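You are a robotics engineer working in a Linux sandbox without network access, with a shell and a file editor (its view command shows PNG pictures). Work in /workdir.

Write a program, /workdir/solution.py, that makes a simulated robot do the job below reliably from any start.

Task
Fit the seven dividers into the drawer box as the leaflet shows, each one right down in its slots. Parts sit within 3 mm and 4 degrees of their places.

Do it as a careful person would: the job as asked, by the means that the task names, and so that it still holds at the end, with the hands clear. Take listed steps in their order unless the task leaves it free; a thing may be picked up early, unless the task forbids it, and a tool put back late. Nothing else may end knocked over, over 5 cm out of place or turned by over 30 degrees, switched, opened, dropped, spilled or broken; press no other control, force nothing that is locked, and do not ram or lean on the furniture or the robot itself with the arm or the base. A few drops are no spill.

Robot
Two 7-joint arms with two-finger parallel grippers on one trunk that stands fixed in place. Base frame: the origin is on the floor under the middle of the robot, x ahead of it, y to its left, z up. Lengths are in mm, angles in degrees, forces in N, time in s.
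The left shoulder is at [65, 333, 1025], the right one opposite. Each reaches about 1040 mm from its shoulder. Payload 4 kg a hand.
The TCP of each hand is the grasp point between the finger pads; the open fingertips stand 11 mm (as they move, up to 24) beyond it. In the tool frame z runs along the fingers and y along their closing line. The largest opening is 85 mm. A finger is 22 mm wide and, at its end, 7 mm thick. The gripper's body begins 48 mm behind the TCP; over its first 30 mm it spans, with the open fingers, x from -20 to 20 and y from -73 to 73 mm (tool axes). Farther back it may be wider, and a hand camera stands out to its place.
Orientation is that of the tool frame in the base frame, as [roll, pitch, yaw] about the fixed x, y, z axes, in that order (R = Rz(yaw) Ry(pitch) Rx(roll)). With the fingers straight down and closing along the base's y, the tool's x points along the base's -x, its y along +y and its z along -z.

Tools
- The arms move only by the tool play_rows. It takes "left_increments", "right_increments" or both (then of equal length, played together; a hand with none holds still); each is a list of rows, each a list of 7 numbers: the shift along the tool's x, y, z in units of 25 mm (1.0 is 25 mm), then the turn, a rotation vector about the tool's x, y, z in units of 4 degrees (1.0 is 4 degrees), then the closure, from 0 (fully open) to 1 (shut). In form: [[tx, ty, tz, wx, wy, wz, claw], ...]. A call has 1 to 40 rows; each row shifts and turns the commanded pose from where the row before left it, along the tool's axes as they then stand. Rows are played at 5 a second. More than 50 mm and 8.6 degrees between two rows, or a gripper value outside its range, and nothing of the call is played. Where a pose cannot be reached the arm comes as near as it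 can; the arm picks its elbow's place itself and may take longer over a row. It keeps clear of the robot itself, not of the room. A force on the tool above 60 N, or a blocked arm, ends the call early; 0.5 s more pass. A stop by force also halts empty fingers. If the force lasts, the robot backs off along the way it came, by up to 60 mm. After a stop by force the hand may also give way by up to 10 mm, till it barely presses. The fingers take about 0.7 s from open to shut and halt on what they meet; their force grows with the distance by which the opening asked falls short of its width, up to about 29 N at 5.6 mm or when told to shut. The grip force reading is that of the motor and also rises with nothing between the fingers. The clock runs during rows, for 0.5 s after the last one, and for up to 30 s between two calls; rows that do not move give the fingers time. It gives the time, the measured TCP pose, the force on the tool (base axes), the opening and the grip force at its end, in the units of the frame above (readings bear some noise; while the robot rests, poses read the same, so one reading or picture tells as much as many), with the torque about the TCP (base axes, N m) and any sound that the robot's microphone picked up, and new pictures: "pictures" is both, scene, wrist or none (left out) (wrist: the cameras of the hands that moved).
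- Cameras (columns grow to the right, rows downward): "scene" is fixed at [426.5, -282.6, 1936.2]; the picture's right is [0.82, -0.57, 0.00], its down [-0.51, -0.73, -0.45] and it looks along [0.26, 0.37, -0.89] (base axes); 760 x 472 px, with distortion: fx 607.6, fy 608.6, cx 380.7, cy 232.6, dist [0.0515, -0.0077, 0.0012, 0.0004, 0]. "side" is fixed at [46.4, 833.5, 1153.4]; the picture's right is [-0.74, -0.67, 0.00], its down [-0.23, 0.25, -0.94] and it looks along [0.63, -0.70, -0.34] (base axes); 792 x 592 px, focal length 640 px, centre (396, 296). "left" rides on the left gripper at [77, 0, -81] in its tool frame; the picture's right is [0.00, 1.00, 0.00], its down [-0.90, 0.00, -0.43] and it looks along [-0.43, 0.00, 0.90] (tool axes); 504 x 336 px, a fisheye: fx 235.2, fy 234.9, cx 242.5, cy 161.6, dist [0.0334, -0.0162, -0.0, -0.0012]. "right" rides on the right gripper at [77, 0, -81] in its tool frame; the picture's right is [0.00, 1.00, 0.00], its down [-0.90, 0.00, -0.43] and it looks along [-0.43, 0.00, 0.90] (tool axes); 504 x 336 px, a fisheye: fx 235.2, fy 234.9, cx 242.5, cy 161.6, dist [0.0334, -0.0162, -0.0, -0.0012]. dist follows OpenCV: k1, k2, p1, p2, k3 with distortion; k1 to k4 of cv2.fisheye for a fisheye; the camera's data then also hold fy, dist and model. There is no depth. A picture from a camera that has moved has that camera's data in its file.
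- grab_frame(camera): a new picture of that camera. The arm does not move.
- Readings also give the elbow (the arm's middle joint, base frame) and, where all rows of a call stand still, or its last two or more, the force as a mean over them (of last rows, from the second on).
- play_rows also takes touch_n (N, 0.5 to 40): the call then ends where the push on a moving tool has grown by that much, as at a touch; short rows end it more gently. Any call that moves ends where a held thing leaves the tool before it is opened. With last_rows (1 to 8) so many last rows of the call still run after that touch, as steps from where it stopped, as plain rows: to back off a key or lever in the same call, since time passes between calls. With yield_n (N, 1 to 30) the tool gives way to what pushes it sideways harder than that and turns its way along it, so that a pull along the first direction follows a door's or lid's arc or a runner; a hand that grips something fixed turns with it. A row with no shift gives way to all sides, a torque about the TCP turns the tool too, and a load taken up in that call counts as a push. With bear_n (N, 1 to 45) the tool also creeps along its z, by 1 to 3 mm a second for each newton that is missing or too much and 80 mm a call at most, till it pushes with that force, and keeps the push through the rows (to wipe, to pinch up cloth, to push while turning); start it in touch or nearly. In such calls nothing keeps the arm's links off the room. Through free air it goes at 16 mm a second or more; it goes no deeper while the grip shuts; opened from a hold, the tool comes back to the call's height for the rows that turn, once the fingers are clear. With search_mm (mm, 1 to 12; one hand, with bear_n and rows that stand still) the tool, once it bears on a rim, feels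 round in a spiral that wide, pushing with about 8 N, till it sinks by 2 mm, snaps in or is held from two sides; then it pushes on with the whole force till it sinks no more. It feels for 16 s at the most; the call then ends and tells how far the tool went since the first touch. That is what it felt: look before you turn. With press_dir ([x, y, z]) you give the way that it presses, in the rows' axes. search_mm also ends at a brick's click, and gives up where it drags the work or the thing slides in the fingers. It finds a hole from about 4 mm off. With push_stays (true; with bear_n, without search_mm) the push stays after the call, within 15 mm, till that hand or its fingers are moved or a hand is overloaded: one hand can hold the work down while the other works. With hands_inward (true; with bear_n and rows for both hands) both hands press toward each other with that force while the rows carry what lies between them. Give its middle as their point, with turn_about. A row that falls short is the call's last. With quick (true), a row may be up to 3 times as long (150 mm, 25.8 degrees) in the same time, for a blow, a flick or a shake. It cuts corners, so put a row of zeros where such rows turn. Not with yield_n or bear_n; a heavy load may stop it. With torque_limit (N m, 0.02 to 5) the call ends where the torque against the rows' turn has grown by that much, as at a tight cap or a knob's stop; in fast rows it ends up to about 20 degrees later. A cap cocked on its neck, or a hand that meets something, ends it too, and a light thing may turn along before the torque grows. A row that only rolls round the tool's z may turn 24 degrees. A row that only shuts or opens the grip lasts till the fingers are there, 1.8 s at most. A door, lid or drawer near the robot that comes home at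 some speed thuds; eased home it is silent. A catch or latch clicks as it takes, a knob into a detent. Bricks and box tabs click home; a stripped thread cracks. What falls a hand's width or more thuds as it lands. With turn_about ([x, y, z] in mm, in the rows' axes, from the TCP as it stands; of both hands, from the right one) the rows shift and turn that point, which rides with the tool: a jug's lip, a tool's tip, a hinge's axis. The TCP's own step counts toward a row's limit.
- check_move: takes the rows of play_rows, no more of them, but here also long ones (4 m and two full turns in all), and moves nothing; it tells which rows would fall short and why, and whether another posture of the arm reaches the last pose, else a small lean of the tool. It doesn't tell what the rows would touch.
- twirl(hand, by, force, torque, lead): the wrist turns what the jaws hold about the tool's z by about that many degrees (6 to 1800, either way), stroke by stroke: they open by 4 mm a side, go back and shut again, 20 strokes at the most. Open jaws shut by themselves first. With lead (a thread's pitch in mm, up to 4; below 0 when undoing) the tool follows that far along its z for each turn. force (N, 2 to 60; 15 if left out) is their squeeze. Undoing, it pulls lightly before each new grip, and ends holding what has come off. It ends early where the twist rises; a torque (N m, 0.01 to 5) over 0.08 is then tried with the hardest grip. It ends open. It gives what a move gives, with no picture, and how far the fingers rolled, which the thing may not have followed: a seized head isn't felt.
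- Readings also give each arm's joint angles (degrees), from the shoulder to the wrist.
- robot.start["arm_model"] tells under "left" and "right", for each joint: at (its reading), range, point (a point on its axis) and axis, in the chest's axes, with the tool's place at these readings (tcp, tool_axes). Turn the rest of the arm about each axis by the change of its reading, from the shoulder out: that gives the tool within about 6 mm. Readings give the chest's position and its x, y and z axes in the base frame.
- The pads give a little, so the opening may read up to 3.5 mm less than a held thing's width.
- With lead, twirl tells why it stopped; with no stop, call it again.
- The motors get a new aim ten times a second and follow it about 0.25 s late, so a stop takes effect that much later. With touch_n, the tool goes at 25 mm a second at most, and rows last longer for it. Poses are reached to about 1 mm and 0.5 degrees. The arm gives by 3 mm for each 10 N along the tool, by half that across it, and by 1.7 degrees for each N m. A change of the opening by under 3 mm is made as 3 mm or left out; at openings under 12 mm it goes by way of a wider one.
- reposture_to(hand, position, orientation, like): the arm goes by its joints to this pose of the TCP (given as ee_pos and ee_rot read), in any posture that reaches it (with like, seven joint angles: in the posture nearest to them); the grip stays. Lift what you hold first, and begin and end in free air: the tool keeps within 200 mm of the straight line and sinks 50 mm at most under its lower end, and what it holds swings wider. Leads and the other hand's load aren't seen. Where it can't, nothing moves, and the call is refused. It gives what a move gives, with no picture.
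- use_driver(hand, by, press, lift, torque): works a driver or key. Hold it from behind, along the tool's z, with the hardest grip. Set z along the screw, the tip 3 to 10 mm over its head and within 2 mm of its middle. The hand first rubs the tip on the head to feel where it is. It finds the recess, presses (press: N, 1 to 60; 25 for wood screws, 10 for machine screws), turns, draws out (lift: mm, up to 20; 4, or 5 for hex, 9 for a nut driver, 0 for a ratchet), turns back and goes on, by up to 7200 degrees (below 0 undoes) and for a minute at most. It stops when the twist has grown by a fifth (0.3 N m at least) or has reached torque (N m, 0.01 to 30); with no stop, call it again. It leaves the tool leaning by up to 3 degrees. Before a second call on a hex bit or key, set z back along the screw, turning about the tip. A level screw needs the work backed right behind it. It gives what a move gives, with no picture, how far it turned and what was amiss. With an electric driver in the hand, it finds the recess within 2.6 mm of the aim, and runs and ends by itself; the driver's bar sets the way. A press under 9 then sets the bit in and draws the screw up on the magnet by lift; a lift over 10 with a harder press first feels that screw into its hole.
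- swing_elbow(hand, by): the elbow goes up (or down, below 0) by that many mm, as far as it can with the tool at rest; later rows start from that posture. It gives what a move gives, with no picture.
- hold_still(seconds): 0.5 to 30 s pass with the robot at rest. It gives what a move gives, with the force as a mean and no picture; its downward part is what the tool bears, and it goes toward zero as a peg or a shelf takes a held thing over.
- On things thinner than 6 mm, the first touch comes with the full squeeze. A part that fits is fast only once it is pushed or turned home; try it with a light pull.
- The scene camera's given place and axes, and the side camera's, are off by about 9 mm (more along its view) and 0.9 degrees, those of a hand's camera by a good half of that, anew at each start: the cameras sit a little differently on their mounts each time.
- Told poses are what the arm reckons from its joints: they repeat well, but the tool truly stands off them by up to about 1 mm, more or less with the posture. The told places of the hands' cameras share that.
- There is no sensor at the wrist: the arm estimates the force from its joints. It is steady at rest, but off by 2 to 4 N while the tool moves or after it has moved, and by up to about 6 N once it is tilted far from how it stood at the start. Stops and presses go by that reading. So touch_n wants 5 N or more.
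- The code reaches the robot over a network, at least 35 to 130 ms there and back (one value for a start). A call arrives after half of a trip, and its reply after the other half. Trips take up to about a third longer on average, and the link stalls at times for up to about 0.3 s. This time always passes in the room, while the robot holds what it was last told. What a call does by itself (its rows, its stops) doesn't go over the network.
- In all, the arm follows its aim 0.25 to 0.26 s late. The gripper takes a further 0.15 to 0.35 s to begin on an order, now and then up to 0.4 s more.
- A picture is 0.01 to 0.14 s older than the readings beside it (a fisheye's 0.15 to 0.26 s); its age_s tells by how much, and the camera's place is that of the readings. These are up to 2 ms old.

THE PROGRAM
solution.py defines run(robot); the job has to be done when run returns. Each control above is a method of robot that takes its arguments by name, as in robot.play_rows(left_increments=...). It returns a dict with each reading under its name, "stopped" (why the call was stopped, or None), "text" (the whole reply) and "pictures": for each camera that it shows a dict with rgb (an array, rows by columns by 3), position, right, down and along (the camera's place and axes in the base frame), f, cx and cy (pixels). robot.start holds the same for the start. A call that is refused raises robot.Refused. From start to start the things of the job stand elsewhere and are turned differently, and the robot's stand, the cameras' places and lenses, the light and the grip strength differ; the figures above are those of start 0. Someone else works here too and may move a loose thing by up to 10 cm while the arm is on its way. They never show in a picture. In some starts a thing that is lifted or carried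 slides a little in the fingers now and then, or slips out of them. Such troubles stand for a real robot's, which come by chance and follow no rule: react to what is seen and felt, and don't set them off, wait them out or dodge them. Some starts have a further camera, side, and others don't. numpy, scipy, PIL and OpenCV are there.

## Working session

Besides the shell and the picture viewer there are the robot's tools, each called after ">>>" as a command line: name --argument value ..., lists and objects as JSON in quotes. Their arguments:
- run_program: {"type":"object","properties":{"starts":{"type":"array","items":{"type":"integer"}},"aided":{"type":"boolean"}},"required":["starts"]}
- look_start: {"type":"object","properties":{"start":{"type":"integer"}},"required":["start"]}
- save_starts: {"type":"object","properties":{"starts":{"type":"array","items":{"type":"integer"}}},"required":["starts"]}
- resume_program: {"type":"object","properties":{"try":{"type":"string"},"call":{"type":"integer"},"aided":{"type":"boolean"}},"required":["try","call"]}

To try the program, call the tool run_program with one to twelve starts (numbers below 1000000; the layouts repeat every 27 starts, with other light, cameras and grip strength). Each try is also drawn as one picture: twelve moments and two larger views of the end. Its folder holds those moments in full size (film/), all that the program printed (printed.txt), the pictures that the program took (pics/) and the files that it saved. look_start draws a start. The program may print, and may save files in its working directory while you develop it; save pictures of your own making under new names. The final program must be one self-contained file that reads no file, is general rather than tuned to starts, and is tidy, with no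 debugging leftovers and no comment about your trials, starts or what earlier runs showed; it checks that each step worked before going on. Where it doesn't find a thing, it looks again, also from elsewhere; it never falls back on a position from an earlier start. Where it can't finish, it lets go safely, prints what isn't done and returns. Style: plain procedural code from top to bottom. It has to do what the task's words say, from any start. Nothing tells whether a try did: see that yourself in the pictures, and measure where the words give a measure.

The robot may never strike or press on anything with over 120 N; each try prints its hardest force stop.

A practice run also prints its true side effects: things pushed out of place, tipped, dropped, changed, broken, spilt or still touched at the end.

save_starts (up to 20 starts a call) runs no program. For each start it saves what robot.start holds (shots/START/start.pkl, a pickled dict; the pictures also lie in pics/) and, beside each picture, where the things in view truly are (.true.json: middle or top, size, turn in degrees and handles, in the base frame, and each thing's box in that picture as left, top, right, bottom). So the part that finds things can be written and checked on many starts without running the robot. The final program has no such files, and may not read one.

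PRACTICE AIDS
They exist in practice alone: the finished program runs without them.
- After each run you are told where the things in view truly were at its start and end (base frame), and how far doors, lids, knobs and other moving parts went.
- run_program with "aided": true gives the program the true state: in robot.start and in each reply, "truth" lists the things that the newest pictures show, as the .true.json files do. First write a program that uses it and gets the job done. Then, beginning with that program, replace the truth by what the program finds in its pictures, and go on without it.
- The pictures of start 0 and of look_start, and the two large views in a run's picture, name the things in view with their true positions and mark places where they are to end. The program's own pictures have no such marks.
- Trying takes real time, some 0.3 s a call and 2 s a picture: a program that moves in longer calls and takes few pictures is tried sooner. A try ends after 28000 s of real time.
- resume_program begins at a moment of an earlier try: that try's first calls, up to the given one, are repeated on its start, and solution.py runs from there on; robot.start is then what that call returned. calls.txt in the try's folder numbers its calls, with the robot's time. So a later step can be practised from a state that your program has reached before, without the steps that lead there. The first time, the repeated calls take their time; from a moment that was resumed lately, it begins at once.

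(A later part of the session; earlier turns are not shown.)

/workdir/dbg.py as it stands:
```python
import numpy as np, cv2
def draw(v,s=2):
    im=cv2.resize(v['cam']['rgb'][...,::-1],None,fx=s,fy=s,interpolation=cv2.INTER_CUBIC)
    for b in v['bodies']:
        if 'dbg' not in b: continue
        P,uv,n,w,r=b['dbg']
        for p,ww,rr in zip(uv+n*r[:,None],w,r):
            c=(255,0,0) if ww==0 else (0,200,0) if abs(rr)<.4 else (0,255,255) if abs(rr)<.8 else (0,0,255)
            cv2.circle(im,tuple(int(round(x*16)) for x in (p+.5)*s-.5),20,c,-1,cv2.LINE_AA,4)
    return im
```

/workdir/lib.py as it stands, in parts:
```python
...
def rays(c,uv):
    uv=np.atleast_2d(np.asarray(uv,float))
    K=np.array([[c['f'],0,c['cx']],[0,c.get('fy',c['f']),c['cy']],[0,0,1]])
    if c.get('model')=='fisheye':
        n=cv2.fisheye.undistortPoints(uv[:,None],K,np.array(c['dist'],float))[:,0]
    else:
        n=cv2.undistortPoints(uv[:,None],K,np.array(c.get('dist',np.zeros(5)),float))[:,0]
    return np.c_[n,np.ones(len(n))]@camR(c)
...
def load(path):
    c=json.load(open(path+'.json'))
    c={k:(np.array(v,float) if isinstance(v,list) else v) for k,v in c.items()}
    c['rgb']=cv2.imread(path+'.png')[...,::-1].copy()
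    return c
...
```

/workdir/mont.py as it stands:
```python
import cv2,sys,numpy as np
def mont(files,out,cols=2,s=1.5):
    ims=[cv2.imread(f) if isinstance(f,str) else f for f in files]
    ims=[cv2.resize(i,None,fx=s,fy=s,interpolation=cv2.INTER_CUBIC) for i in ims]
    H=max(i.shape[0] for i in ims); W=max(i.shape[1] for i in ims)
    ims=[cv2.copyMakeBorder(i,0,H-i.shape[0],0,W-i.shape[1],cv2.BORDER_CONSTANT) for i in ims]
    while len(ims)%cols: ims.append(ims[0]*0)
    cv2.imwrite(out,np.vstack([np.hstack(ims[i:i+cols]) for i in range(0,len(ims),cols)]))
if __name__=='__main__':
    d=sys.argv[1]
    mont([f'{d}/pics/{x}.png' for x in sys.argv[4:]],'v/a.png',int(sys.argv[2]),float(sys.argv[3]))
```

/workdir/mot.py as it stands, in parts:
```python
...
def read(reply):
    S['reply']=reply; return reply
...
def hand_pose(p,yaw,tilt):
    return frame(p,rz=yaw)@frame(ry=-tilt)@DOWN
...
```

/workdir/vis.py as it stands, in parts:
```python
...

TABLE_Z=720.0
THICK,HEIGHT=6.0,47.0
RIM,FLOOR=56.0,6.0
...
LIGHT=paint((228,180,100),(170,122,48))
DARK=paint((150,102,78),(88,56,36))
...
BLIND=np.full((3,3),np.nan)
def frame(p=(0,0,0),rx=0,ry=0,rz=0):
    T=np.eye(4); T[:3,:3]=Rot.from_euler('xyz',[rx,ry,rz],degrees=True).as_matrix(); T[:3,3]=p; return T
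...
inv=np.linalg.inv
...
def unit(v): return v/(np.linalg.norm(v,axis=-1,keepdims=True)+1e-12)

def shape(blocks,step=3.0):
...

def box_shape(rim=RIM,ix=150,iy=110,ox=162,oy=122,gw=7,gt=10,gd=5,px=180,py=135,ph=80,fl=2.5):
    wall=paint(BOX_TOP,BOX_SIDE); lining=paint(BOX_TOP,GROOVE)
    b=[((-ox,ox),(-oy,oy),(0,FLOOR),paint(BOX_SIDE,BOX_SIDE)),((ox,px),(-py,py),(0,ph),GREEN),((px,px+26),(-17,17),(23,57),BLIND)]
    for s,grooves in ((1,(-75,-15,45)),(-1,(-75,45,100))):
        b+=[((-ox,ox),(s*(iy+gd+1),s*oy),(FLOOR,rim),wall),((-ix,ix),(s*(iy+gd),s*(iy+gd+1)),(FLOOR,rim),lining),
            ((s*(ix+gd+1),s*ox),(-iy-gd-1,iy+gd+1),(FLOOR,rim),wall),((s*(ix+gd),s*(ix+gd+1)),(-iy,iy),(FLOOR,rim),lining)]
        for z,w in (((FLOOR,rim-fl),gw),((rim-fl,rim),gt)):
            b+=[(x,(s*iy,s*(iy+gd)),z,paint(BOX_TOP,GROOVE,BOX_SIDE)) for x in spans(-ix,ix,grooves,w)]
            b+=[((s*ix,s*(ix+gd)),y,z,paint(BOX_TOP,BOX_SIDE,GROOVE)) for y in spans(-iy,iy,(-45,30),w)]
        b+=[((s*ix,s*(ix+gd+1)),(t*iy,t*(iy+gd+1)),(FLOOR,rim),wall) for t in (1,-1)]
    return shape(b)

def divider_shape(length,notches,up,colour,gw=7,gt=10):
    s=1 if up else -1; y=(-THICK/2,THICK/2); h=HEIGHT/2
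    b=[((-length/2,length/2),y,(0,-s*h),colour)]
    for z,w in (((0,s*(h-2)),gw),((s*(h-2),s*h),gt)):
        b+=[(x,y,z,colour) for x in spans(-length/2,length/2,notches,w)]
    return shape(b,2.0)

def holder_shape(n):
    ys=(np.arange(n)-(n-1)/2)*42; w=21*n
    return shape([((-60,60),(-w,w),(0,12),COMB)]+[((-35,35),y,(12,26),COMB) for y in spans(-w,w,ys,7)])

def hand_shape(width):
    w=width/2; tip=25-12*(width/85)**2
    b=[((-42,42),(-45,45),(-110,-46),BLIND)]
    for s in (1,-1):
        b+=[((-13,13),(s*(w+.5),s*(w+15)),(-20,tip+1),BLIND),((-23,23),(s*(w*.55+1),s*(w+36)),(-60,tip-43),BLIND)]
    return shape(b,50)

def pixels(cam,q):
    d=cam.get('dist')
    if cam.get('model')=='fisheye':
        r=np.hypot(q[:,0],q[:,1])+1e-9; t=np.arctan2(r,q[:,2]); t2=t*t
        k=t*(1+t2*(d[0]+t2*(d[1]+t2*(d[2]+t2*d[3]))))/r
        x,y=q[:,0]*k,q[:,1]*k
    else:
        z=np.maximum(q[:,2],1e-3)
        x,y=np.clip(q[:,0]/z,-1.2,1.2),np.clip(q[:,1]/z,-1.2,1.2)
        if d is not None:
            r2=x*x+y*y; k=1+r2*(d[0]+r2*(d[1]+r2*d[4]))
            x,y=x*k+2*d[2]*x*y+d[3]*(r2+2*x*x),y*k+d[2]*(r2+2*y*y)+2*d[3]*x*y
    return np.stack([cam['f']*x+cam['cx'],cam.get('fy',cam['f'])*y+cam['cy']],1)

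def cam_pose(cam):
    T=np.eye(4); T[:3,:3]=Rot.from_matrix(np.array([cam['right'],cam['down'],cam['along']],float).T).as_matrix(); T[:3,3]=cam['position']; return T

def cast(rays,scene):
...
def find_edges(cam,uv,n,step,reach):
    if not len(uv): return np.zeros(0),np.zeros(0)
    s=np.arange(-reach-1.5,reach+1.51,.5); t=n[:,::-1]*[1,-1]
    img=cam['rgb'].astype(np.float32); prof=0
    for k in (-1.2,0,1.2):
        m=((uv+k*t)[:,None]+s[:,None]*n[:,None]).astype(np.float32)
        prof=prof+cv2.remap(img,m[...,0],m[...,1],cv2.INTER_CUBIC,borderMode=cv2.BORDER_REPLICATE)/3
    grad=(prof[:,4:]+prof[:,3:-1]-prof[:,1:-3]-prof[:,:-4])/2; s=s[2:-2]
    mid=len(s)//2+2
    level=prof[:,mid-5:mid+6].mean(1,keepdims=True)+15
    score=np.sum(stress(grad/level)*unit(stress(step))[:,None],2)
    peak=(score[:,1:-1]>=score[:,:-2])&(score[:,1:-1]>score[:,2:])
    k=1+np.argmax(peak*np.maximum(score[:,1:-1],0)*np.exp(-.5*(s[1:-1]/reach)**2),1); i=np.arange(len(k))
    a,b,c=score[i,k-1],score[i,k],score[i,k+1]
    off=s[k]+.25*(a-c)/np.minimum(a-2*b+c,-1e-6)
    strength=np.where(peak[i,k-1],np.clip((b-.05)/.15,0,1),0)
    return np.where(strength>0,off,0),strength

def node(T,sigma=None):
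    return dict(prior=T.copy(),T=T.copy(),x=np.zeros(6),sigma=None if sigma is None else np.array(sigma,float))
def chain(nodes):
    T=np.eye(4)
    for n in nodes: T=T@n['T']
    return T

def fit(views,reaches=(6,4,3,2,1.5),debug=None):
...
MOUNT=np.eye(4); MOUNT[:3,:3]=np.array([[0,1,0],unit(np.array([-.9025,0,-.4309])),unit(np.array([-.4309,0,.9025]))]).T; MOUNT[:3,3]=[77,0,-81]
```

>>> run_program --starts '[1,3,6,10,12,13,17,19,20,22,25,26]' --aided true

```text
start 1: the program ran to its end; ended at 48 s after 9 calls; force stops 0; side effects: none; picture: runs/007_start1/film.png
truly, at the start (base frame, mm): drawer box middle [710.0, 261.0, 760.0], turned -93.0 degrees; dark long divider middle [757.0, 505.0, 755.0], turned 8.0 degrees; light long divider middle [751.0, 547.0, 755.0], turned 8.0 degrees; cross divider middle [708.0, -6.0, 755.0], turned -5.0 degrees; cross divider middle [701.0, -90.0, 755.0], turned -5.0 degrees; bridge divider middle [745.0, 588.0, 755.0], turned 8.0 degrees; dark short divider middle [698.0, -131.0, 755.0], turned -5.0 degrees; light short divider middle [705.0, -48.0, 755.0], turned -5.0 degrees; narrow divider holder middle [751.0, 547.0, 733.0], turned -82.0 degrees; wide divider holder middle [703.0, -69.0, 733.0], turned -95.0 degrees
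truly, at the end (base frame, mm): drawer box middle [710.0, 261.0, 760.0], turned -93.0 degrees; dark long divider middle [757.0, 505.0, 755.0], turned 8.0 degrees; light long divider middle [751.0, 547.0, 755.0], turned 8.0 degrees; cross divider middle [708.0, -6.0, 755.0], turned -5.0 degrees; cross divider middle [701.0, -90.0, 755.0], turned -5.0 degrees; bridge divider middle [745.0, 588.0, 755.0], turned 8.0 degrees; dark short divider middle [698.0, -131.0, 755.0], turned -5.0 degrees; light short divider middle [705.0, -48.0, 755.0], turned -5.0 degrees; wide divider holder middle [703.0, -69.0, 733.0], turned -95.0 degrees
1 [ 47  40  48  72  -9  82 -94]; 1 [ 25  23  16  98   1  25 -12]; 1 [ 34  54  46  64 -16  74 -87]; 1 [ 13  47  13  66 -10  62   0]; 1 [-10  48 -20  67  -6  66  89]; 1 [ 18  40  16  94 -30   9  19]; 1 [-10  41  16  81 -28  32  29]; 1 [ 50  43  26  84 -23  20   2];

start 3: the program ran to its end; ended at 49 s after 9 calls; force stops 0; side effects: none; picture: runs/007_start3/film.png
truly, at the start (base frame, mm): drawer box middle [742.0, 245.0, 760.0], turned -75.0 degrees; dark long divider middle [746.0, 499.0, 755.0], turned -3.0 degrees; light long divider middle [749.0, 541.0, 755.0], turned -3.0 degrees; cross divider middle [695.0, -28.0, 755.0], turned -5.0 degrees; cross divider middle [687.0, -112.0, 755.0], turned -5.0 degrees; bridge divider middle [751.0, 582.0, 755.0], turned -3.0 degrees; dark short divider middle [683.0, -153.0, 755.0], turned -5.0 degrees; light short divider middle [691.0, -70.0, 755.0], turned -5.0 degrees; wide divider holder middle [689.0, -91.0, 733.0], turned -95.0 degrees
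truly, at the end (base frame, mm): drawer box middle [742.0, 245.0, 760.0], turned -75.0 degrees; dark long divider middle [746.0, 499.0, 755.0], turned -3.0 degrees; light long divider middle [749.0, 541.0, 755.0], turned -3.0 degrees; cross divider middle [695.0, -28.0, 755.0], turned -5.0 degrees; cross divider middle [687.0, -112.0, 755.0], turned -5.0 degrees; bridge divider middle [751.0, 582.0, 755.0], turned -3.0 degrees; dark short divider middle [683.0, -153.0, 755.0], turned -5.0 degrees; light short divider middle [691.0, -70.0, 755.0], turned -5.0 degrees; wide divider holder middle [689.0, -91.0, 733.0], turned -95.0 degrees
1 [  19   35   -6   70   22   84 -118]; 1 [ -6  26 -28  97  42  32 -46]; 1 [  13   52   -3   56   22   79 -111]; 1 [ -5  54 -31  59  28  69 -23]; 1 [-22  62 -61  61  33  73  66]; 1 [  9  41   0  89  30  12 -36]; 1 [-31  43 -23  81  24  30 -10]; 1 [ 36  42  -3  82  36  23 -47];

start 6: the program ran to its end; ended at 48 s after 9 calls; force stops 0; side effects: none; picture: runs/007_start6/film.png
truly, at the start (base frame, mm): drawer box middle [797.0, 228.0, 760.0], turned -173.0 degrees; dark long divider middle [753.0, 519.0, 755.0], turned 1.0 degrees; light long divider middle [752.0, 561.0, 755.0], turned 1.0 degrees; cross divider middle [698.0, 6.0, 755.0], turned -3.0 degrees; cross divider middle [694.0, -78.0, 755.0], turned -3.0 degrees; bridge divider middle [752.0, 603.0, 755.0], turned 1.0 degrees; dark short divider middle [692.0, -120.0, 755.0], turned -3.0 degrees; light short divider middle [696.0, -36.0, 755.0], turned -3.0 degrees; wide divider holder middle [695.0, -57.0, 733.0], turned -93.0 degrees
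truly, at the end (base frame, mm): drawer box middle [797.0, 228.0, 760.0], turned -173.0 degrees; dark long divider middle [753.0, 519.0, 755.0], turned 1.0 degrees; light long divider middle [752.0, 561.0, 755.0], turned 1.0 degrees; cross divider middle [698.0, 6.0, 755.0], turned -3.0 degrees; cross divider middle [694.0, -78.0, 755.0], turned -3.0 degrees; bridge divider middle [752.0, 603.0, 755.0], turned 1.0 degrees; dark short divider middle [692.0, -120.0, 755.0], turned -3.0 degrees; light short divider middle [696.0, -36.0, 755.0], turned -3.0 degrees; wide divider holder middle [695.0, -57.0, 733.0], turned -93.0 degrees
1 [ 43  37  40  72  -3  81 -99]; 1 [ 20  23  10  98   8  26 -18]; 1 [ 30  55  36  55  -9  78 -95]; 1 [13 50  8 59 -6 66 -6]; 1 [ -9  51 -25  61   0  67  83]; 1 [ 22  42  18  89 -19  12   5]; 1 [-15  42   8  79 -20  32  24]; 1 [ 49  41  22  88 -15  17  -3];

start 10: the program ran to its end; ended at 48 s after 9 calls; force stops 0; side effects: none; picture: runs/007_start10/film.png
truly, at the start (base frame, mm): drawer box middle [685.0, 261.0, 760.0], turned -91.0 degrees; dark long divider middle [714.0, 514.0, 755.0], turned 1.0 degrees; light long divider middle [714.0, 556.0, 755.0], turned 1.0 degrees; cross divider middle [679.0, 0.0, 755.0], turned 18.0 degrees; cross divider middle [704.0, -80.0, 755.0], turned 18.0 degrees; bridge divider middle [713.0, 598.0, 755.0], turned 1.0 degrees; dark short divider middle [717.0, -120.0, 755.0], turned 18.0 degrees; light short divider middle [691.0, -40.0, 755.0], turned 18.0 degrees; narrow divider holder middle [714.0, 556.0, 733.0], turned -89.0 degrees; wide divider holder middle [698.0, -60.0, 733.0], turned -72.0 degrees
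truly, at the end (base frame, mm): drawer box middle [685.0, 261.0, 760.0], turned -91.0 degrees; dark long divider middle [714.0, 514.0, 755.0], turned 1.0 degrees; light long divider middle [714.0, 556.0, 755.0], turned 1.0 degrees; cross divider middle [679.0, 0.0, 755.0], turned 18.0 degrees; cross divider middle [704.0, -80.0, 755.0], turned 18.0 degrees; bridge divider middle [713.0, 598.0, 755.0], turned 1.0 degrees; dark short divider middle [717.0, -120.0, 755.0], turned 18.0 degrees; light short divider middle [691.0, -40.0, 755.0], turned 18.0 degrees; wide divider holder middle [698.0, -60.0, 733.0], turned -72.0 degrees
1 [ 45  39  45  72  -6  81 -96]; 1 [ 23  23  13  98   4  25 -16]; 1 [ 35  50  44  71 -12  70 -89]; 1 [12 44  9 73 -7 59 -2]; 1 [-14  45 -25  74  -3  62  87]; 1 [ 18  37  14  99 -28   6  17]; 1 [-14  37  10  87 -26  28  31]; 1 [ 51  41  25  88 -22  17   2];

start 12: the program ran to its end; ended at 17 s after 10 calls; force stops 0; side effects: none; picture: runs/007_start12/film.png
truly, at the start (base frame, mm): drawer box middle [726.0, 222.0, 760.0], turned -83.0 degrees; dark long divider middle [763.0, 520.0, 755.0], turned 13.0 degrees; light long divider middle [753.0, 561.0, 755.0], turned 13.0 degrees; cross divider middle [684.0, -22.0, 755.0], turned -8.0 degrees; cross divider middle [673.0, -106.0, 755.0], turned -8.0 degrees; bridge divider middle [743.0, 601.0, 755.0], turned 13.0 degrees; dark short divider middle [667.0, -147.0, 755.0], turned -8.0 degrees; light short divider middle [678.0, -64.0, 755.0], turned -8.0 degrees; wide divider holder middle [675.0, -85.0, 733.0], turned -98.0 degrees; narrow divider holder middle [753.0, 561.0, 733.0], turned -77.0 degrees
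truly, at the end (base frame, mm): drawer box middle [726.0, 222.0, 760.0], turned -83.0 degrees; dark long divider middle [763.0, 520.0, 755.0], turned 13.0 degrees; light long divider middle [753.0, 561.0, 755.0], turned 13.0 degrees; cross divider middle [684.0, -22.0, 755.0], turned -8.0 degrees; cross divider middle [673.0, -106.0, 755.0], turned -8.0 degrees; bridge divider middle [743.0, 601.0, 755.0], turned 13.0 degrees; dark short divider middle [667.0, -147.0, 755.0], turned -8.0 degrees; light short divider middle [678.0, -64.0, 755.0], turned -8.0 degrees
0 [ -18   65 -100   77   66  117  175]; 0 [ -19   64 -100   78   66  117  176]; 0 [ -19   65 -101   79   67  117  175]; 0 [ -19   65 -101   79   67  117  175]; 0 [ -19   66 -102   80   68  118  176]; 0 [ -19   66 -102   81   68  117  175]; 0 [ -20   66 -102   81   68  117  176]; 0 [ -19   66 -103   83   69  118  175];

start 13: the program ran to its end; ended at 18 s after 10 calls; force stops 0; side effects: none; picture: runs/007_start13/film.png
truly, at the start (base frame, mm): drawer box middle [765.0, 212.0, 760.0], turned -166.0 degrees; dark long divider middle [709.0, 501.0, 755.0], turned -12.0 degrees; light long divider middle [718.0, 543.0, 755.0], turned -12.0 degrees; cross divider middle [749.0, -28.0, 755.0], turned -19.0 degrees; cross divider middle [722.0, -107.0, 755.0], turned -19.0 degrees; bridge divider middle [727.0, 584.0, 755.0], turned -12.0 degrees; dark short divider middle [708.0, -147.0, 755.0], turned -19.0 degrees; light short divider middle [736.0, -67.0, 755.0], turned -19.0 degrees
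truly, at the end (base frame, mm): drawer box middle [765.0, 212.0, 760.0], turned -166.0 degrees; dark long divider middle [709.0, 501.0, 755.0], turned -12.0 degrees; light long divider middle [718.0, 543.0, 755.0], turned -12.0 degrees; cross divider middle [749.0, -28.0, 755.0], turned -19.0 degrees; cross divider middle [722.0, -107.0, 755.0], turned -19.0 degrees; bridge divider middle [727.0, 584.0, 755.0], turned -12.0 degrees; dark short divider middle [708.0, -147.0, 755.0], turned -19.0 degrees; light short divider middle [736.0, -67.0, 755.0], turned -19.0 degrees
0 [-18  60 -99  78  61 118 176]; 0 [ -19   61 -100   80   62  118  175]; 0 [ -19   61 -100   79   62  117  175]; 0 [ -19   61 -100   80   62  117  176]; 0 [ -19   62 -101   81   63  117  176]; 0 [ -19   62 -102   82   64  117  176]; 0 [ -20   62 -102   83   64  117  175]; 0 [ -19   62 -102   84   64  117  176];

start 17: the program ran to its end; ended at 47 s after 9 calls; force stops 0; side effects: none; picture: runs/007_start17/film.png
truly, at the start (base frame, mm): drawer box middle [729.0, 218.0, 760.0], turned 0.0 degrees; dark long divider middle [722.0, 555.0, 755.0], turned -14.0 degrees; light long divider middle [732.0, 596.0, 755.0], turned -14.0 degrees; cross divider middle [717.0, 33.0, 755.0], turned -12.0 degrees; cross divider middle [699.0, -49.0, 755.0], turned -12.0 degrees; bridge divider middle [743.0, 637.0, 755.0], turned -14.0 degrees; dark short divider middle [691.0, -90.0, 755.0], turned -12.0 degrees; light short divider middle [708.0, -8.0, 755.0], turned -12.0 degrees
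truly, at the end (base frame, mm): drawer box middle [729.0, 218.0, 760.0], turned 0.0 degrees; dark long divider middle [722.0, 555.0, 755.0], turned -14.0 degrees; light long divider middle [732.0, 596.0, 755.0], turned -14.0 degrees; cross divider middle [717.0, 33.0, 755.0], turned -12.0 degrees; cross divider middle [699.0, -49.0, 755.0], turned -12.0 degrees; bridge divider middle [743.0, 637.0, 755.0], turned -14.0 degrees; dark short divider middle [691.0, -90.0, 755.0], turned -12.0 degrees; light short divider middle [708.0, -8.0, 755.0], turned -12.0 degrees; wide divider holder middle [704.0, -28.0, 733.0], turned -102.0 degrees
1 [  24   34    3   71   17   83 -115]; 1 [  1  24 -17  97  32  29 -39]; 1 [  20   53    7   53   14   80 -108]; 1 [  1  52 -22  58  20  68 -21]; 1 [-17  58 -52  61  25  70  67]; 1 [ 16  42   7  88  17  11 -28]; 1 [-35  43 -21  79  14  31   4]; 1 [ 33  40   2  88  22  16 -31];

start 19: the program ran to its end; ended at 18 s after 10 calls; force stops 0; side effects: none; picture: runs/007_start19/film.png
truly, at the start (base frame, mm): drawer box middle [714.0, 195.0, 760.0], turned 179.0 degrees; dark long divider middle [712.0, 499.0, 755.0], turned -1.0 degrees; light long divider middle [713.0, 541.0, 755.0], turned -1.0 degrees; cross divider middle [704.0, -1.0, 755.0], turned 18.0 degrees; cross divider middle [731.0, -81.0, 755.0], turned 18.0 degrees; bridge divider middle [714.0, 583.0, 755.0], turned -1.0 degrees; dark short divider middle [744.0, -121.0, 755.0], turned 18.0 degrees; light short divider middle [718.0, -41.0, 755.0], turned 18.0 degrees; narrow divider holder middle [713.0, 541.0, 733.0], turned -91.0 degrees; wide divider holder middle [724.0, -61.0, 733.0], turned -72.0 degrees
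truly, at the end (base frame, mm): drawer box middle [714.0, 195.0, 760.0], turned 179.0 degrees; dark long divider middle [712.0, 499.0, 755.0], turned -1.0 degrees; light long divider middle [713.0, 541.0, 755.0], turned -1.0 degrees; cross divider middle [704.0, -1.0, 755.0], turned 18.0 degrees; cross divider middle [731.0, -81.0, 755.0], turned 18.0 degrees; bridge divider middle [714.0, 583.0, 755.0], turned -1.0 degrees; dark short divider middle [744.0, -121.0, 755.0], turned 18.0 degrees; light short divider middle [718.0, -41.0, 755.0], turned 18.0 degrees; narrow divider holder middle [713.0, 541.0, 733.0], turned -91.0 degrees
0 [ -21   64 -101   78   65  117  176]; 0 [ -21   64 -101   80   65  117  176]; 0 [ -21   65 -101   80   66  117  176]; 0 [ -21   65 -101   80   66  117  176]; 0 [ -21   65 -102   81   67  118  176]; 0 [ -21   65 -102   82   67  117  176]; 0 [ -21   65 -102   83   67  117  176]; 0 [ -21   66 -103   85   68  117  175];

start 20: the program ran to its end; ended at 45 s after 9 calls; force stops 0; side effects: none; picture: runs/007_start20/film.png
truly, at the start (base frame, mm): drawer box middle [780.0, 225.0, 760.0], turned 161.0 degrees; dark long divider middle [738.0, 495.0, 755.0], turned -9.0 degrees; light long divider middle [744.0, 536.0, 755.0], turned -9.0 degrees; cross divider middle [748.0, -35.0, 755.0], turned 1.0 degrees; cross divider middle [749.0, -119.0, 755.0], turned 1.0 degrees; bridge divider middle [751.0, 578.0, 755.0], turned -9.0 degrees; dark short divider middle [749.0, -161.0, 755.0], turned 1.0 degrees; light short divider middle [748.0, -77.0, 755.0], turned 1.0 degrees; narrow divider holder middle [744.0, 536.0, 733.0], turned -99.0 degrees
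truly, at the end (base frame, mm): drawer box middle [780.0, 225.0, 760.0], turned 161.0 degrees; dark long divider middle [738.0, 495.0, 755.0], turned -9.0 degrees; light long divider middle [744.0, 536.0, 755.0], turned -9.0 degrees; cross divider middle [748.0, -35.0, 755.0], turned 1.0 degrees; cross divider middle [749.0, -119.0, 755.0], turned 1.0 degrees; bridge divider middle [751.0, 578.0, 755.0], turned -9.0 degrees; dark short divider middle [749.0, -161.0, 755.0], turned 1.0 degrees; light short divider middle [748.0, -77.0, 755.0], turned 1.0 degrees; wide divider holder middle [749.0, -98.0, 733.0], turned -89.0 degrees
1 [  40   36   33   72    1   81 -102]; 1 [ 17  23   5  98  12  26 -22]; 1 [ 29  55  32  55  -5  78 -97]; 1 [10 50  2 59  0 66 -9]; 1 [-10  53 -30  60   4  68  80]; 1 [ 21  42  16  89 -13  11   0]; 1 [-15  40   4  82 -13  29  17]; 1 [ 44  48  18  71  -8  26 -11];

start 22: the program ran to its end; ended at 48 s after 9 calls; force stops 0; side effects: none; picture: runs/007_start22/film.png
truly, at the start (base frame, mm): drawer box middle [699.0, 262.0, 760.0], turned -87.0 degrees; dark long divider middle [720.0, 506.0, 755.0], turned -12.0 degrees; light long divider middle [729.0, 547.0, 755.0], turned -12.0 degrees; cross divider middle [706.0, -21.0, 755.0], turned -8.0 degrees; cross divider middle [694.0, -104.0, 755.0], turned -8.0 degrees; bridge divider middle [738.0, 588.0, 755.0], turned -12.0 degrees; dark short divider middle [688.0, -146.0, 755.0], turned -8.0 degrees; light short divider middle [700.0, -63.0, 755.0], turned -8.0 degrees; wide divider holder middle [697.0, -84.0, 733.0], turned -98.0 degrees
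truly, at the end (base frame, mm): drawer box middle [699.0, 262.0, 760.0], turned -87.0 degrees; dark long divider middle [720.0, 506.0, 755.0], turned -12.0 degrees; light long divider middle [729.0, 547.0, 755.0], turned -12.0 degrees; cross divider middle [706.0, -21.0, 755.0], turned -8.0 degrees; cross divider middle [694.0, -104.0, 755.0], turned -8.0 degrees; bridge divider middle [738.0, 588.0, 755.0], turned -12.0 degrees; dark short divider middle [688.0, -146.0, 755.0], turned -8.0 degrees; light short divider middle [700.0, -63.0, 755.0], turned -8.0 degrees; wide divider holder middle [697.0, -84.0, 733.0], turned -98.0 degrees
1 [ 44  38  41  72  -4  81 -98]; 1 [ 21  23  11  98   7  26 -18]; 1 [ 32  51  40  67 -10  72 -90]; 1 [10 46  7 69 -5 60 -3]; 1 [-15  48 -28  70   0  64  85]; 1 [ 16  38  13  97 -22   7  13]; 1 [-14  38   9  85 -22  28  26]; 1 [ 51  44  25  83 -18  20  -4];

start 25: the program ran to its end; ended at 50 s after 9 calls; force stops 0; side effects: none; picture: runs/007_start25/film.png
truly, at the start (base frame, mm): drawer box middle [678.0, 234.0, 760.0], turned 90.0 degrees; dark long divider middle [740.0, 532.0, 755.0], turned -10.0 degrees; light long divider middle [748.0, 574.0, 755.0], turned -10.0 degrees; cross divider middle [684.0, -10.0, 755.0], turned -9.0 degrees; cross divider middle [672.0, -93.0, 755.0], turned -9.0 degrees; bridge divider middle [755.0, 615.0, 755.0], turned -10.0 degrees; dark short divider middle [665.0, -134.0, 755.0], turned -9.0 degrees; light short divider middle [678.0, -51.0, 755.0], turned -9.0 degrees; wide divider holder middle [675.0, -72.0, 733.0], turned -99.0 degrees
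truly, at the end (base frame, mm): drawer box middle [678.0, 234.0, 760.0], turned 90.0 degrees; dark long divider middle [740.0, 532.0, 755.0], turned -10.0 degrees; light long divider middle [748.0, 574.0, 755.0], turned -10.0 degrees; cross divider middle [684.0, -10.0, 755.0], turned -9.0 degrees; cross divider middle [672.0, -93.0, 755.0], turned -9.0 degrees; bridge divider middle [755.0, 615.0, 755.0], turned -10.0 degrees; dark short divider middle [665.0, -134.0, 755.0], turned -9.0 degrees; light short divider middle [678.0, -51.0, 755.0], turned -9.0 degrees; wide divider holder middle [675.0, -72.0, 733.0], turned -99.0 degrees; drawer leaflet middle [1024.0, 168.0, 853.0], turned -71.0 degrees
1 [   4   39  -36   70   37   90 -129]; 1 [-22  34 -56  96  63  44 -61]; 1 [   2   49  -32   69   42   80 -128]; 1 [-16  56 -58  72  51  72 -42]; 1 [-29  69 -84  75  53  76  47]; 1 [-14  44 -41  98  91  31 -85]; 1 [-48  54 -56  77  59  44 -28]; 1 [ 11  49 -48  87  82  43 -75];

start 26: the program ran to its end; ended at 49 s after 9 calls; force stops 0; side effects: none; picture: runs/007_start26/film.png
truly, at the start (base frame, mm): drawer box middle [764.0, 230.0, 760.0], turned -176.0 degrees; dark long divider middle [726.0, 516.0, 755.0], turned 0.0 degrees; light long divider middle [726.0, 558.0, 755.0], turned 0.0 degrees; cross divider middle [656.0, 2.0, 755.0], turned -2.0 degrees; cross divider middle [654.0, -82.0, 755.0], turned -2.0 degrees; bridge divider middle [726.0, 600.0, 755.0], turned 0.0 degrees; dark short divider middle [652.0, -124.0, 755.0], turned -2.0 degrees; light short divider middle [655.0, -40.0, 755.0], turned -2.0 degrees; wide divider holder middle [654.0, -61.0, 733.0], turned -92.0 degrees; narrow divider holder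 middle [726.0, 558.0, 733.0], turned -90.0 degrees
truly, at the end (base frame, mm): drawer box middle [764.0, 230.0, 760.0], turned -176.0 degrees; dark long divider middle [726.0, 516.0, 755.0], turned 0.0 degrees; light long divider middle [726.0, 558.0, 755.0], turned 0.0 degrees; cross divider middle [656.0, 2.0, 755.0], turned -2.0 degrees; cross divider middle [654.0, -82.0, 755.0], turned -2.0 degrees; bridge divider middle [726.0, 600.0, 755.0], turned 0.0 degrees; dark short divider middle [652.0, -124.0, 755.0], turned -2.0 degrees; light short divider middle [655.0, -40.0, 755.0], turned -2.0 degrees; wide divider holder middle [654.0, -61.0, 733.0], turned -92.0 degrees
1 [  38   36   30   72    3   81 -104]; 1 [ 16  23   3  97  15  27 -24]; 1 [ 28  54  29  55  -4  78 -98]; 1 [  9  50  -1  59   1  66 -10]; 1 [-12  53 -33  61   7  68  79]; 1 [ 20  42  15  88 -11  12  -2]; 1 [-21  39  -1  84 -11  28  18]; 1 [ 51  38  21  94  -6  14 -13];
```

```bash
cd /workdir
python3 -c "
from mont import mont
import glob
out=[]
for s in (6,10,22,25):
    f=sorted(glob.glob(f'runs/007_start{s}/pics/*left.png'))
    out+=[f[2],f[3],f[7],f[8]]
mont(out,'v/a.png',4,.95)
"
```

```text
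(no output)
```

View /workdir/v/a.png

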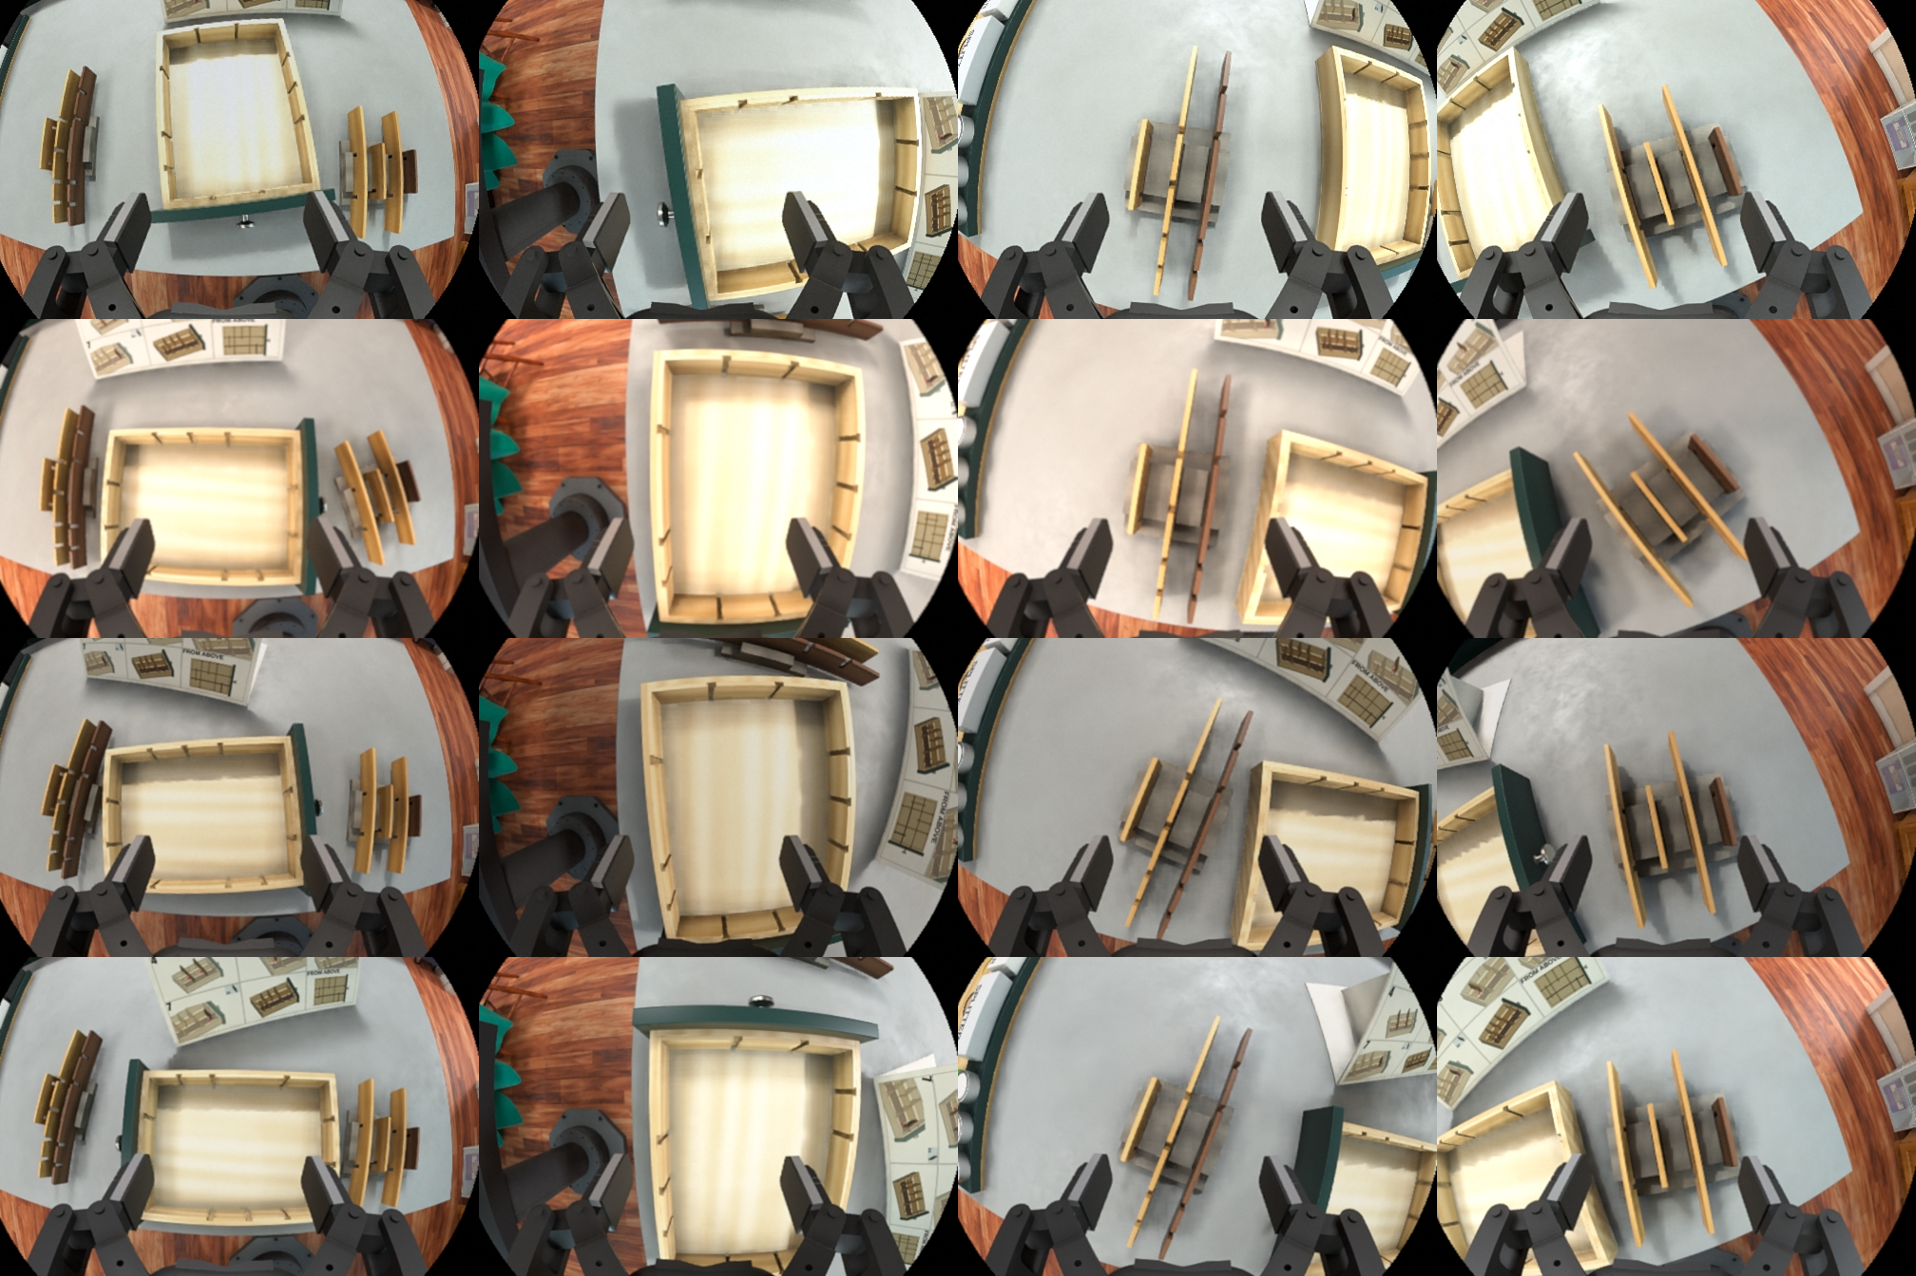

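```bash
cd /workdir; python3 - <<'E'
import re
s=open('vis.py').read()
s=s.replace("gw=7,gt=10,gd=5","gw=6.6,gt=10,gd=5").replace("colour,gw=7,gt=10","colour,gw=6.6,gt=10")
a=s.index("def hand_shape"); b=s.index("def pixels")
s=s[:a]+'''def hand_shape(width):
    w=width/2; tip=25-12*(width/85)**2
    b=[((-39,39),(-45,45),(-110,-61),BLIND)]
    for s in (1,-1):
        b+=[((-12.5,12.5),(s*(w+.3),s*(w+15)),(tip-42,tip),BLIND),((-21,21),(s*(w*.6+2),s*(w+32)),(-62,tip-42),BLIND),((-15,15),(s*30,s*72),(-70,-38),BLIND)]
    return shape(b,50)

'''+s[b:]
s=s.replace("    img=cam['rgb'].astype(np.float32); prof=0","    img=((cam['rgb']/255)**GAMMA).astype(np.float32); prof=0")
s=s.replace("level=prof[:,mid-5:mid+6].mean(1,keepdims=True)+15","level=GAMMA*(prof[:,mid-5:mid+6].mean(1,keepdims=True)+.06**GAMMA+.01)")
s=s.replace("TABLE_Z=720.0","TABLE_Z=720.0\nGAMMA=1.0")
s=re.sub(r"MOUNT=np.eye\(4\);.*","MOUNT=frame((76.9,0,-81.2),ry=-25.5)@frame(rz=90)",s)
open('vis.py','w').write(s)
E
cat > t3.py <<'E'
import vis
from vis import *
from lib import load
from dbg import draw
from mont import mont
import time,glob,json,sys,pickle
np.set_printoptions(precision=2,suppress=True,linewidth=200)
SH={'light long':divider_shape(309,(-115,-75,-15,45),1,LIGHT),'dark long':divider_shape(309,(-115,-75,45,100),1,DARK),'cross':divider_shape(229,(-45,30),0,LIGHT),'bridge':divider_shape(105,(-37.5,37.5),0,LIGHT),'light short':divider_shape(99,(-35,),0,LIGHT),'dark short':divider_shape(84,(27.5,),0,DARK)}
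B=box_shape(); H=hand_shape(85)
def truth(s): return json.load(open(f'shots/{s}/pics/000_scene.true.json'))['things']
if __name__=='__main__':
  cols={}; keep={}
  for s in (1,3,6,10,17,20,22,25,26):
    T=truth(s); t=T[0]
    cams=[load(f[:-4]) for f in sorted(glob.glob(f'runs/007_start{s}/pics/*left.png'))[2:]]
    for G in (1.0,2.2):
        vis.GAMMA=G
        box=node(frame(t['centre'][:2]+[720],rz=t['yaw'])@frame((-21,0,0)),[20,20,10,.1,.1,3]); mount=node(MOUNT,[5,5,5,.6,.6,.6])
        views=[]
        for c in cams:
            tool=node(cam_pose(c)@inv(MOUNT),[.4,.4,.4,.1,.1,.1])
            views.append(dict(cam=c,chain=[tool,mount],bodies=[dict(shape=B,chain=[box],fit=True),dict(shape=H,chain=[tool])]))
        fit(views[:5],(12,12,8,6,4,3,2,1.5))
        r=np.concatenate([v['bodies'][0]['dbg'][4][v['bodies'][0]['dbg'][3]>0] for v in views[:5]])
        print(s,G,'box',box['x'],'mount',mount['x'],'med',np.median(abs(r)).round(3),np.array([v['bodies'][0]['agree'] for v in views[:5]]))
    keep[s]=(mount['T'],box['T'])
    for v in (views[0],views[5],views[6]):
        C=inv(chain(v['chain']))
        scene=[(B,C@box['T']),(H,inv(mount['T']))]+[(SH[d['name'][:-8]],C@frame(d['centre'],rz=d['yaw'])) for d in T if d['name'].endswith('divider')]+[(holder_shape(3),C@frame(T[2]['centre'][:2]+[720],rz=T[2]['yaw']))]
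        from lib import rays
        c=dict(v['cam'],right=[1,0,0],down=[0,1,0],along=[0,0,1])
        u,w=np.meshgrid(np.arange(504),np.arange(336)); r=unit(rays(c,np.c_[u.ravel(),w.ravel()]))
        d,col=cast(r,scene); lab=np.nan_to_num(np.exp(col[:,0])).round().astype(int).reshape(336,504)
        L=np.log(c['rgb']+4.); rg=L[...,0]-L[...,1]; 
        tab=(lab==165)&(rg<.15)&(L[...,1]>4.3); white=np.median(L[tab],0); L=L-white
        F=np.stack([L[...,1],L[...,0]-L[...,1],L[...,1]-L[...,2]],-1)
        for k,nm in {250:'rim',205:'boxside',228:'ltop',170:'lside',88:'dside',48:'gtop',36:'gside',115:'comb',165:'table',0:'hand'}.items():
            m=cv2.erode((lab==k).astype(np.uint8),np.ones((3,3)))>0
            if k==165: m&=tab
            cols.setdefault(nm,[]).append(F[m])
        m=(lab==165)&(rg>.3)&(L[...,1]>-2); cols.setdefault('floor',[]).append(F[m])
  for k,a in cols.items():
    a=np.vstack(a); print(k.ljust(8),'lum',np.percentile(a[:,0],[5,50,95]),'rg',np.percentile(a[:,1],[5,50,95]),'gb',np.percentile(a[:,2],[5,50,95]))
  pickle.dump(keep,open('cal.pkl','wb'))
E
python3 t3.py
```

```text
1 1.0 box [-0.56 -0.86  0.16  0.02  0.03 -0.33] mount [-7.43 -2.51 -5.96 -0.13  0.42  0.04] med 0.152 [0.88 0.95 0.93 0.82 0.94]
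1 2.2 box [-0.57 -0.83 -0.02  0.03  0.01 -0.35] mount [-7.25 -2.53 -5.9  -0.13  0.39  0.06] med 0.157 [0.88 0.96 0.92 0.82 0.94]
3 1.0 box [0.83 0.47 0.87 0.09 0.01 0.1 ] mount [ 0.02  4.71 -1.16 -0.23 -0.23 -0.02] med 0.104 [0.92 0.97 0.92 0.91 0.95]
3 2.2 box [0.85 0.51 0.89 0.09 0.   0.07] mount [ 0.17  4.87 -1.28 -0.19 -0.26  0.02] med 0.153 [0.91 0.97 0.91 0.93 0.95]
6 1.0 box [-0.05  1.08  0.11 -0.08  0.08 -0.64] mount [ 3.19  0.74  1.71 -0.63 -0.22  0.58] med 0.13 [0.9  0.8  0.87 0.91 0.97]
6 2.2 box [-0.01  1.06 -0.06 -0.08  0.09 -0.64] mount [ 3.06  0.76  2.02 -0.63 -0.2   0.58] med 0.117 [0.9  0.81 0.88 0.91 0.98]
10 1.0 box [ 0.15  0.28  0.99  0.02  0.06 -0.23] mount [ 0.08 -1.74  1.02 -0.16  0.04  0.21] med 0.274 [0.85 0.94 0.85 0.78 0.89]
10 2.2 box [ 0.08  0.31  0.86  0.06  0.11 -0.26] mount [ 0.32 -1.86  1.02 -0.18  0.    0.23] med 0.136 [0.85 0.94 0.87 0.84 0.91]
17 1.0 box [ 0.1  -0.04 -0.41  0.03  0.1  -0.43] mount [ 1.35  1.31 -3.12  0.22 -0.46  0.07] med 0.128 [0.86 0.84 0.97 0.86 0.77]
17 2.2 box [ 0.06 -0.06 -0.6   0.03  0.1  -0.46] mount [ 1.26  1.48 -3.17  0.27 -0.44  0.1 ] med 0.17 [0.83 0.79 0.96 0.81 0.72]
20 1.0 box [ 0.06 -1.13 -0.74 -0.05 -0.02 -0.32] mount [ 5.03  1.55 -2.92  0.27  0.43 -0.21] med 0.196 [0.76 0.71 0.86 0.82 0.96]
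20 2.2 box [ 0.09 -1.15 -0.86 -0.02 -0.   -0.36] mount [ 5.47  1.66 -2.9   0.3   0.38 -0.18] med 0.138 [0.81 0.74 0.84 0.87 0.97]
22 1.0 box [0.09 0.98 0.09 0.05 0.08 0.49] mount [ 1.61 -1.77 -4.59  0.01  0.24 -0.11] med 0.164 [0.9  0.9  0.96 0.87 0.95]
22 2.2 box [ 0.07  1.17 -0.07  0.05  0.08  0.49] mount [ 1.5  -1.85 -4.66  0.    0.25 -0.11] med 0.157 [0.91 0.93 0.95 0.91 0.96]
25 1.0 box [ 0.3  -0.07 -0.08  0.03  0.01  0.03] mount [ 2.35 -0.64 -3.17  0.39 -0.18 -0.59] med 0.166 [0.91 0.89 0.89 0.93 0.96]
25 2.2 box [ 0.28 -0.19 -0.27  0.02 -0.    0.09] mount [ 2.15 -0.77 -3.09  0.37 -0.14 -0.61] med 0.146 [0.91 0.88 0.87 0.92 0.97]
26 1.0 box [ 0.54 -1.24  0.81 -0.01  0.07  0.27] mount [ 1.85  1.08  3.01  0.22 -0.08 -0.71] med 0.131 [0.86 0.84 0.89 0.83 0.97]
26 2.2 box [ 0.52 -1.25  0.73 -0.01  0.06  0.27] mount [ 1.82  0.9   3.04  0.19 -0.08 -0.71] med 0.16 [0.85 0.85 0.89 0.84 0.96]
rim      lum [-0.24  0.18  0.31] rg [0.   0.13 0.17] gb [0.11 0.24 0.3 ]
boxside  lum [-0.56  0.1   0.36] rg [0.   0.1  0.22] gb [0.03 0.18 0.41]
ltop     lum [-0.17  0.02  0.16] rg [0.1  0.23 0.28] gb [0.27 0.42 0.5 ]
lside    lum [-3.64 -0.75 -0.34] rg [0.03 0.3  0.39] gb [-0.01  0.54  0.7 ]
dside    lum [-1.64 -1.26 -0.94] rg [0.19 0.33 0.44] gb [0.14 0.3  0.44]
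gtop     lum [-1.06 -0.92 -0.3 ] rg [-0.53 -0.36 -0.04] gb [-0.02  0.04  0.1 ]
gside    lum [-1.54 -1.24 -0.82] rg [-0.36 -0.17  0.08] gb [0.   0.06 0.32]
comb     lum [-1.48 -0.99 -0.64] rg [-0.06  0.03  0.19] gb [0.02 0.1  0.27]
table    lum [-0.49  0.    0.15] rg [-0.03  0.    0.07] gb [-0.02  0.    0.09]
hand     lum [-2.21 -0.99  0.11] rg [-0.04  0.04  0.47] gb [-0.05  0.01  0.32]
floor    lum [-1.25 -0.7  -0.25] rg [0.38 0.54 0.68] gb [0.15 0.33 0.57]
```

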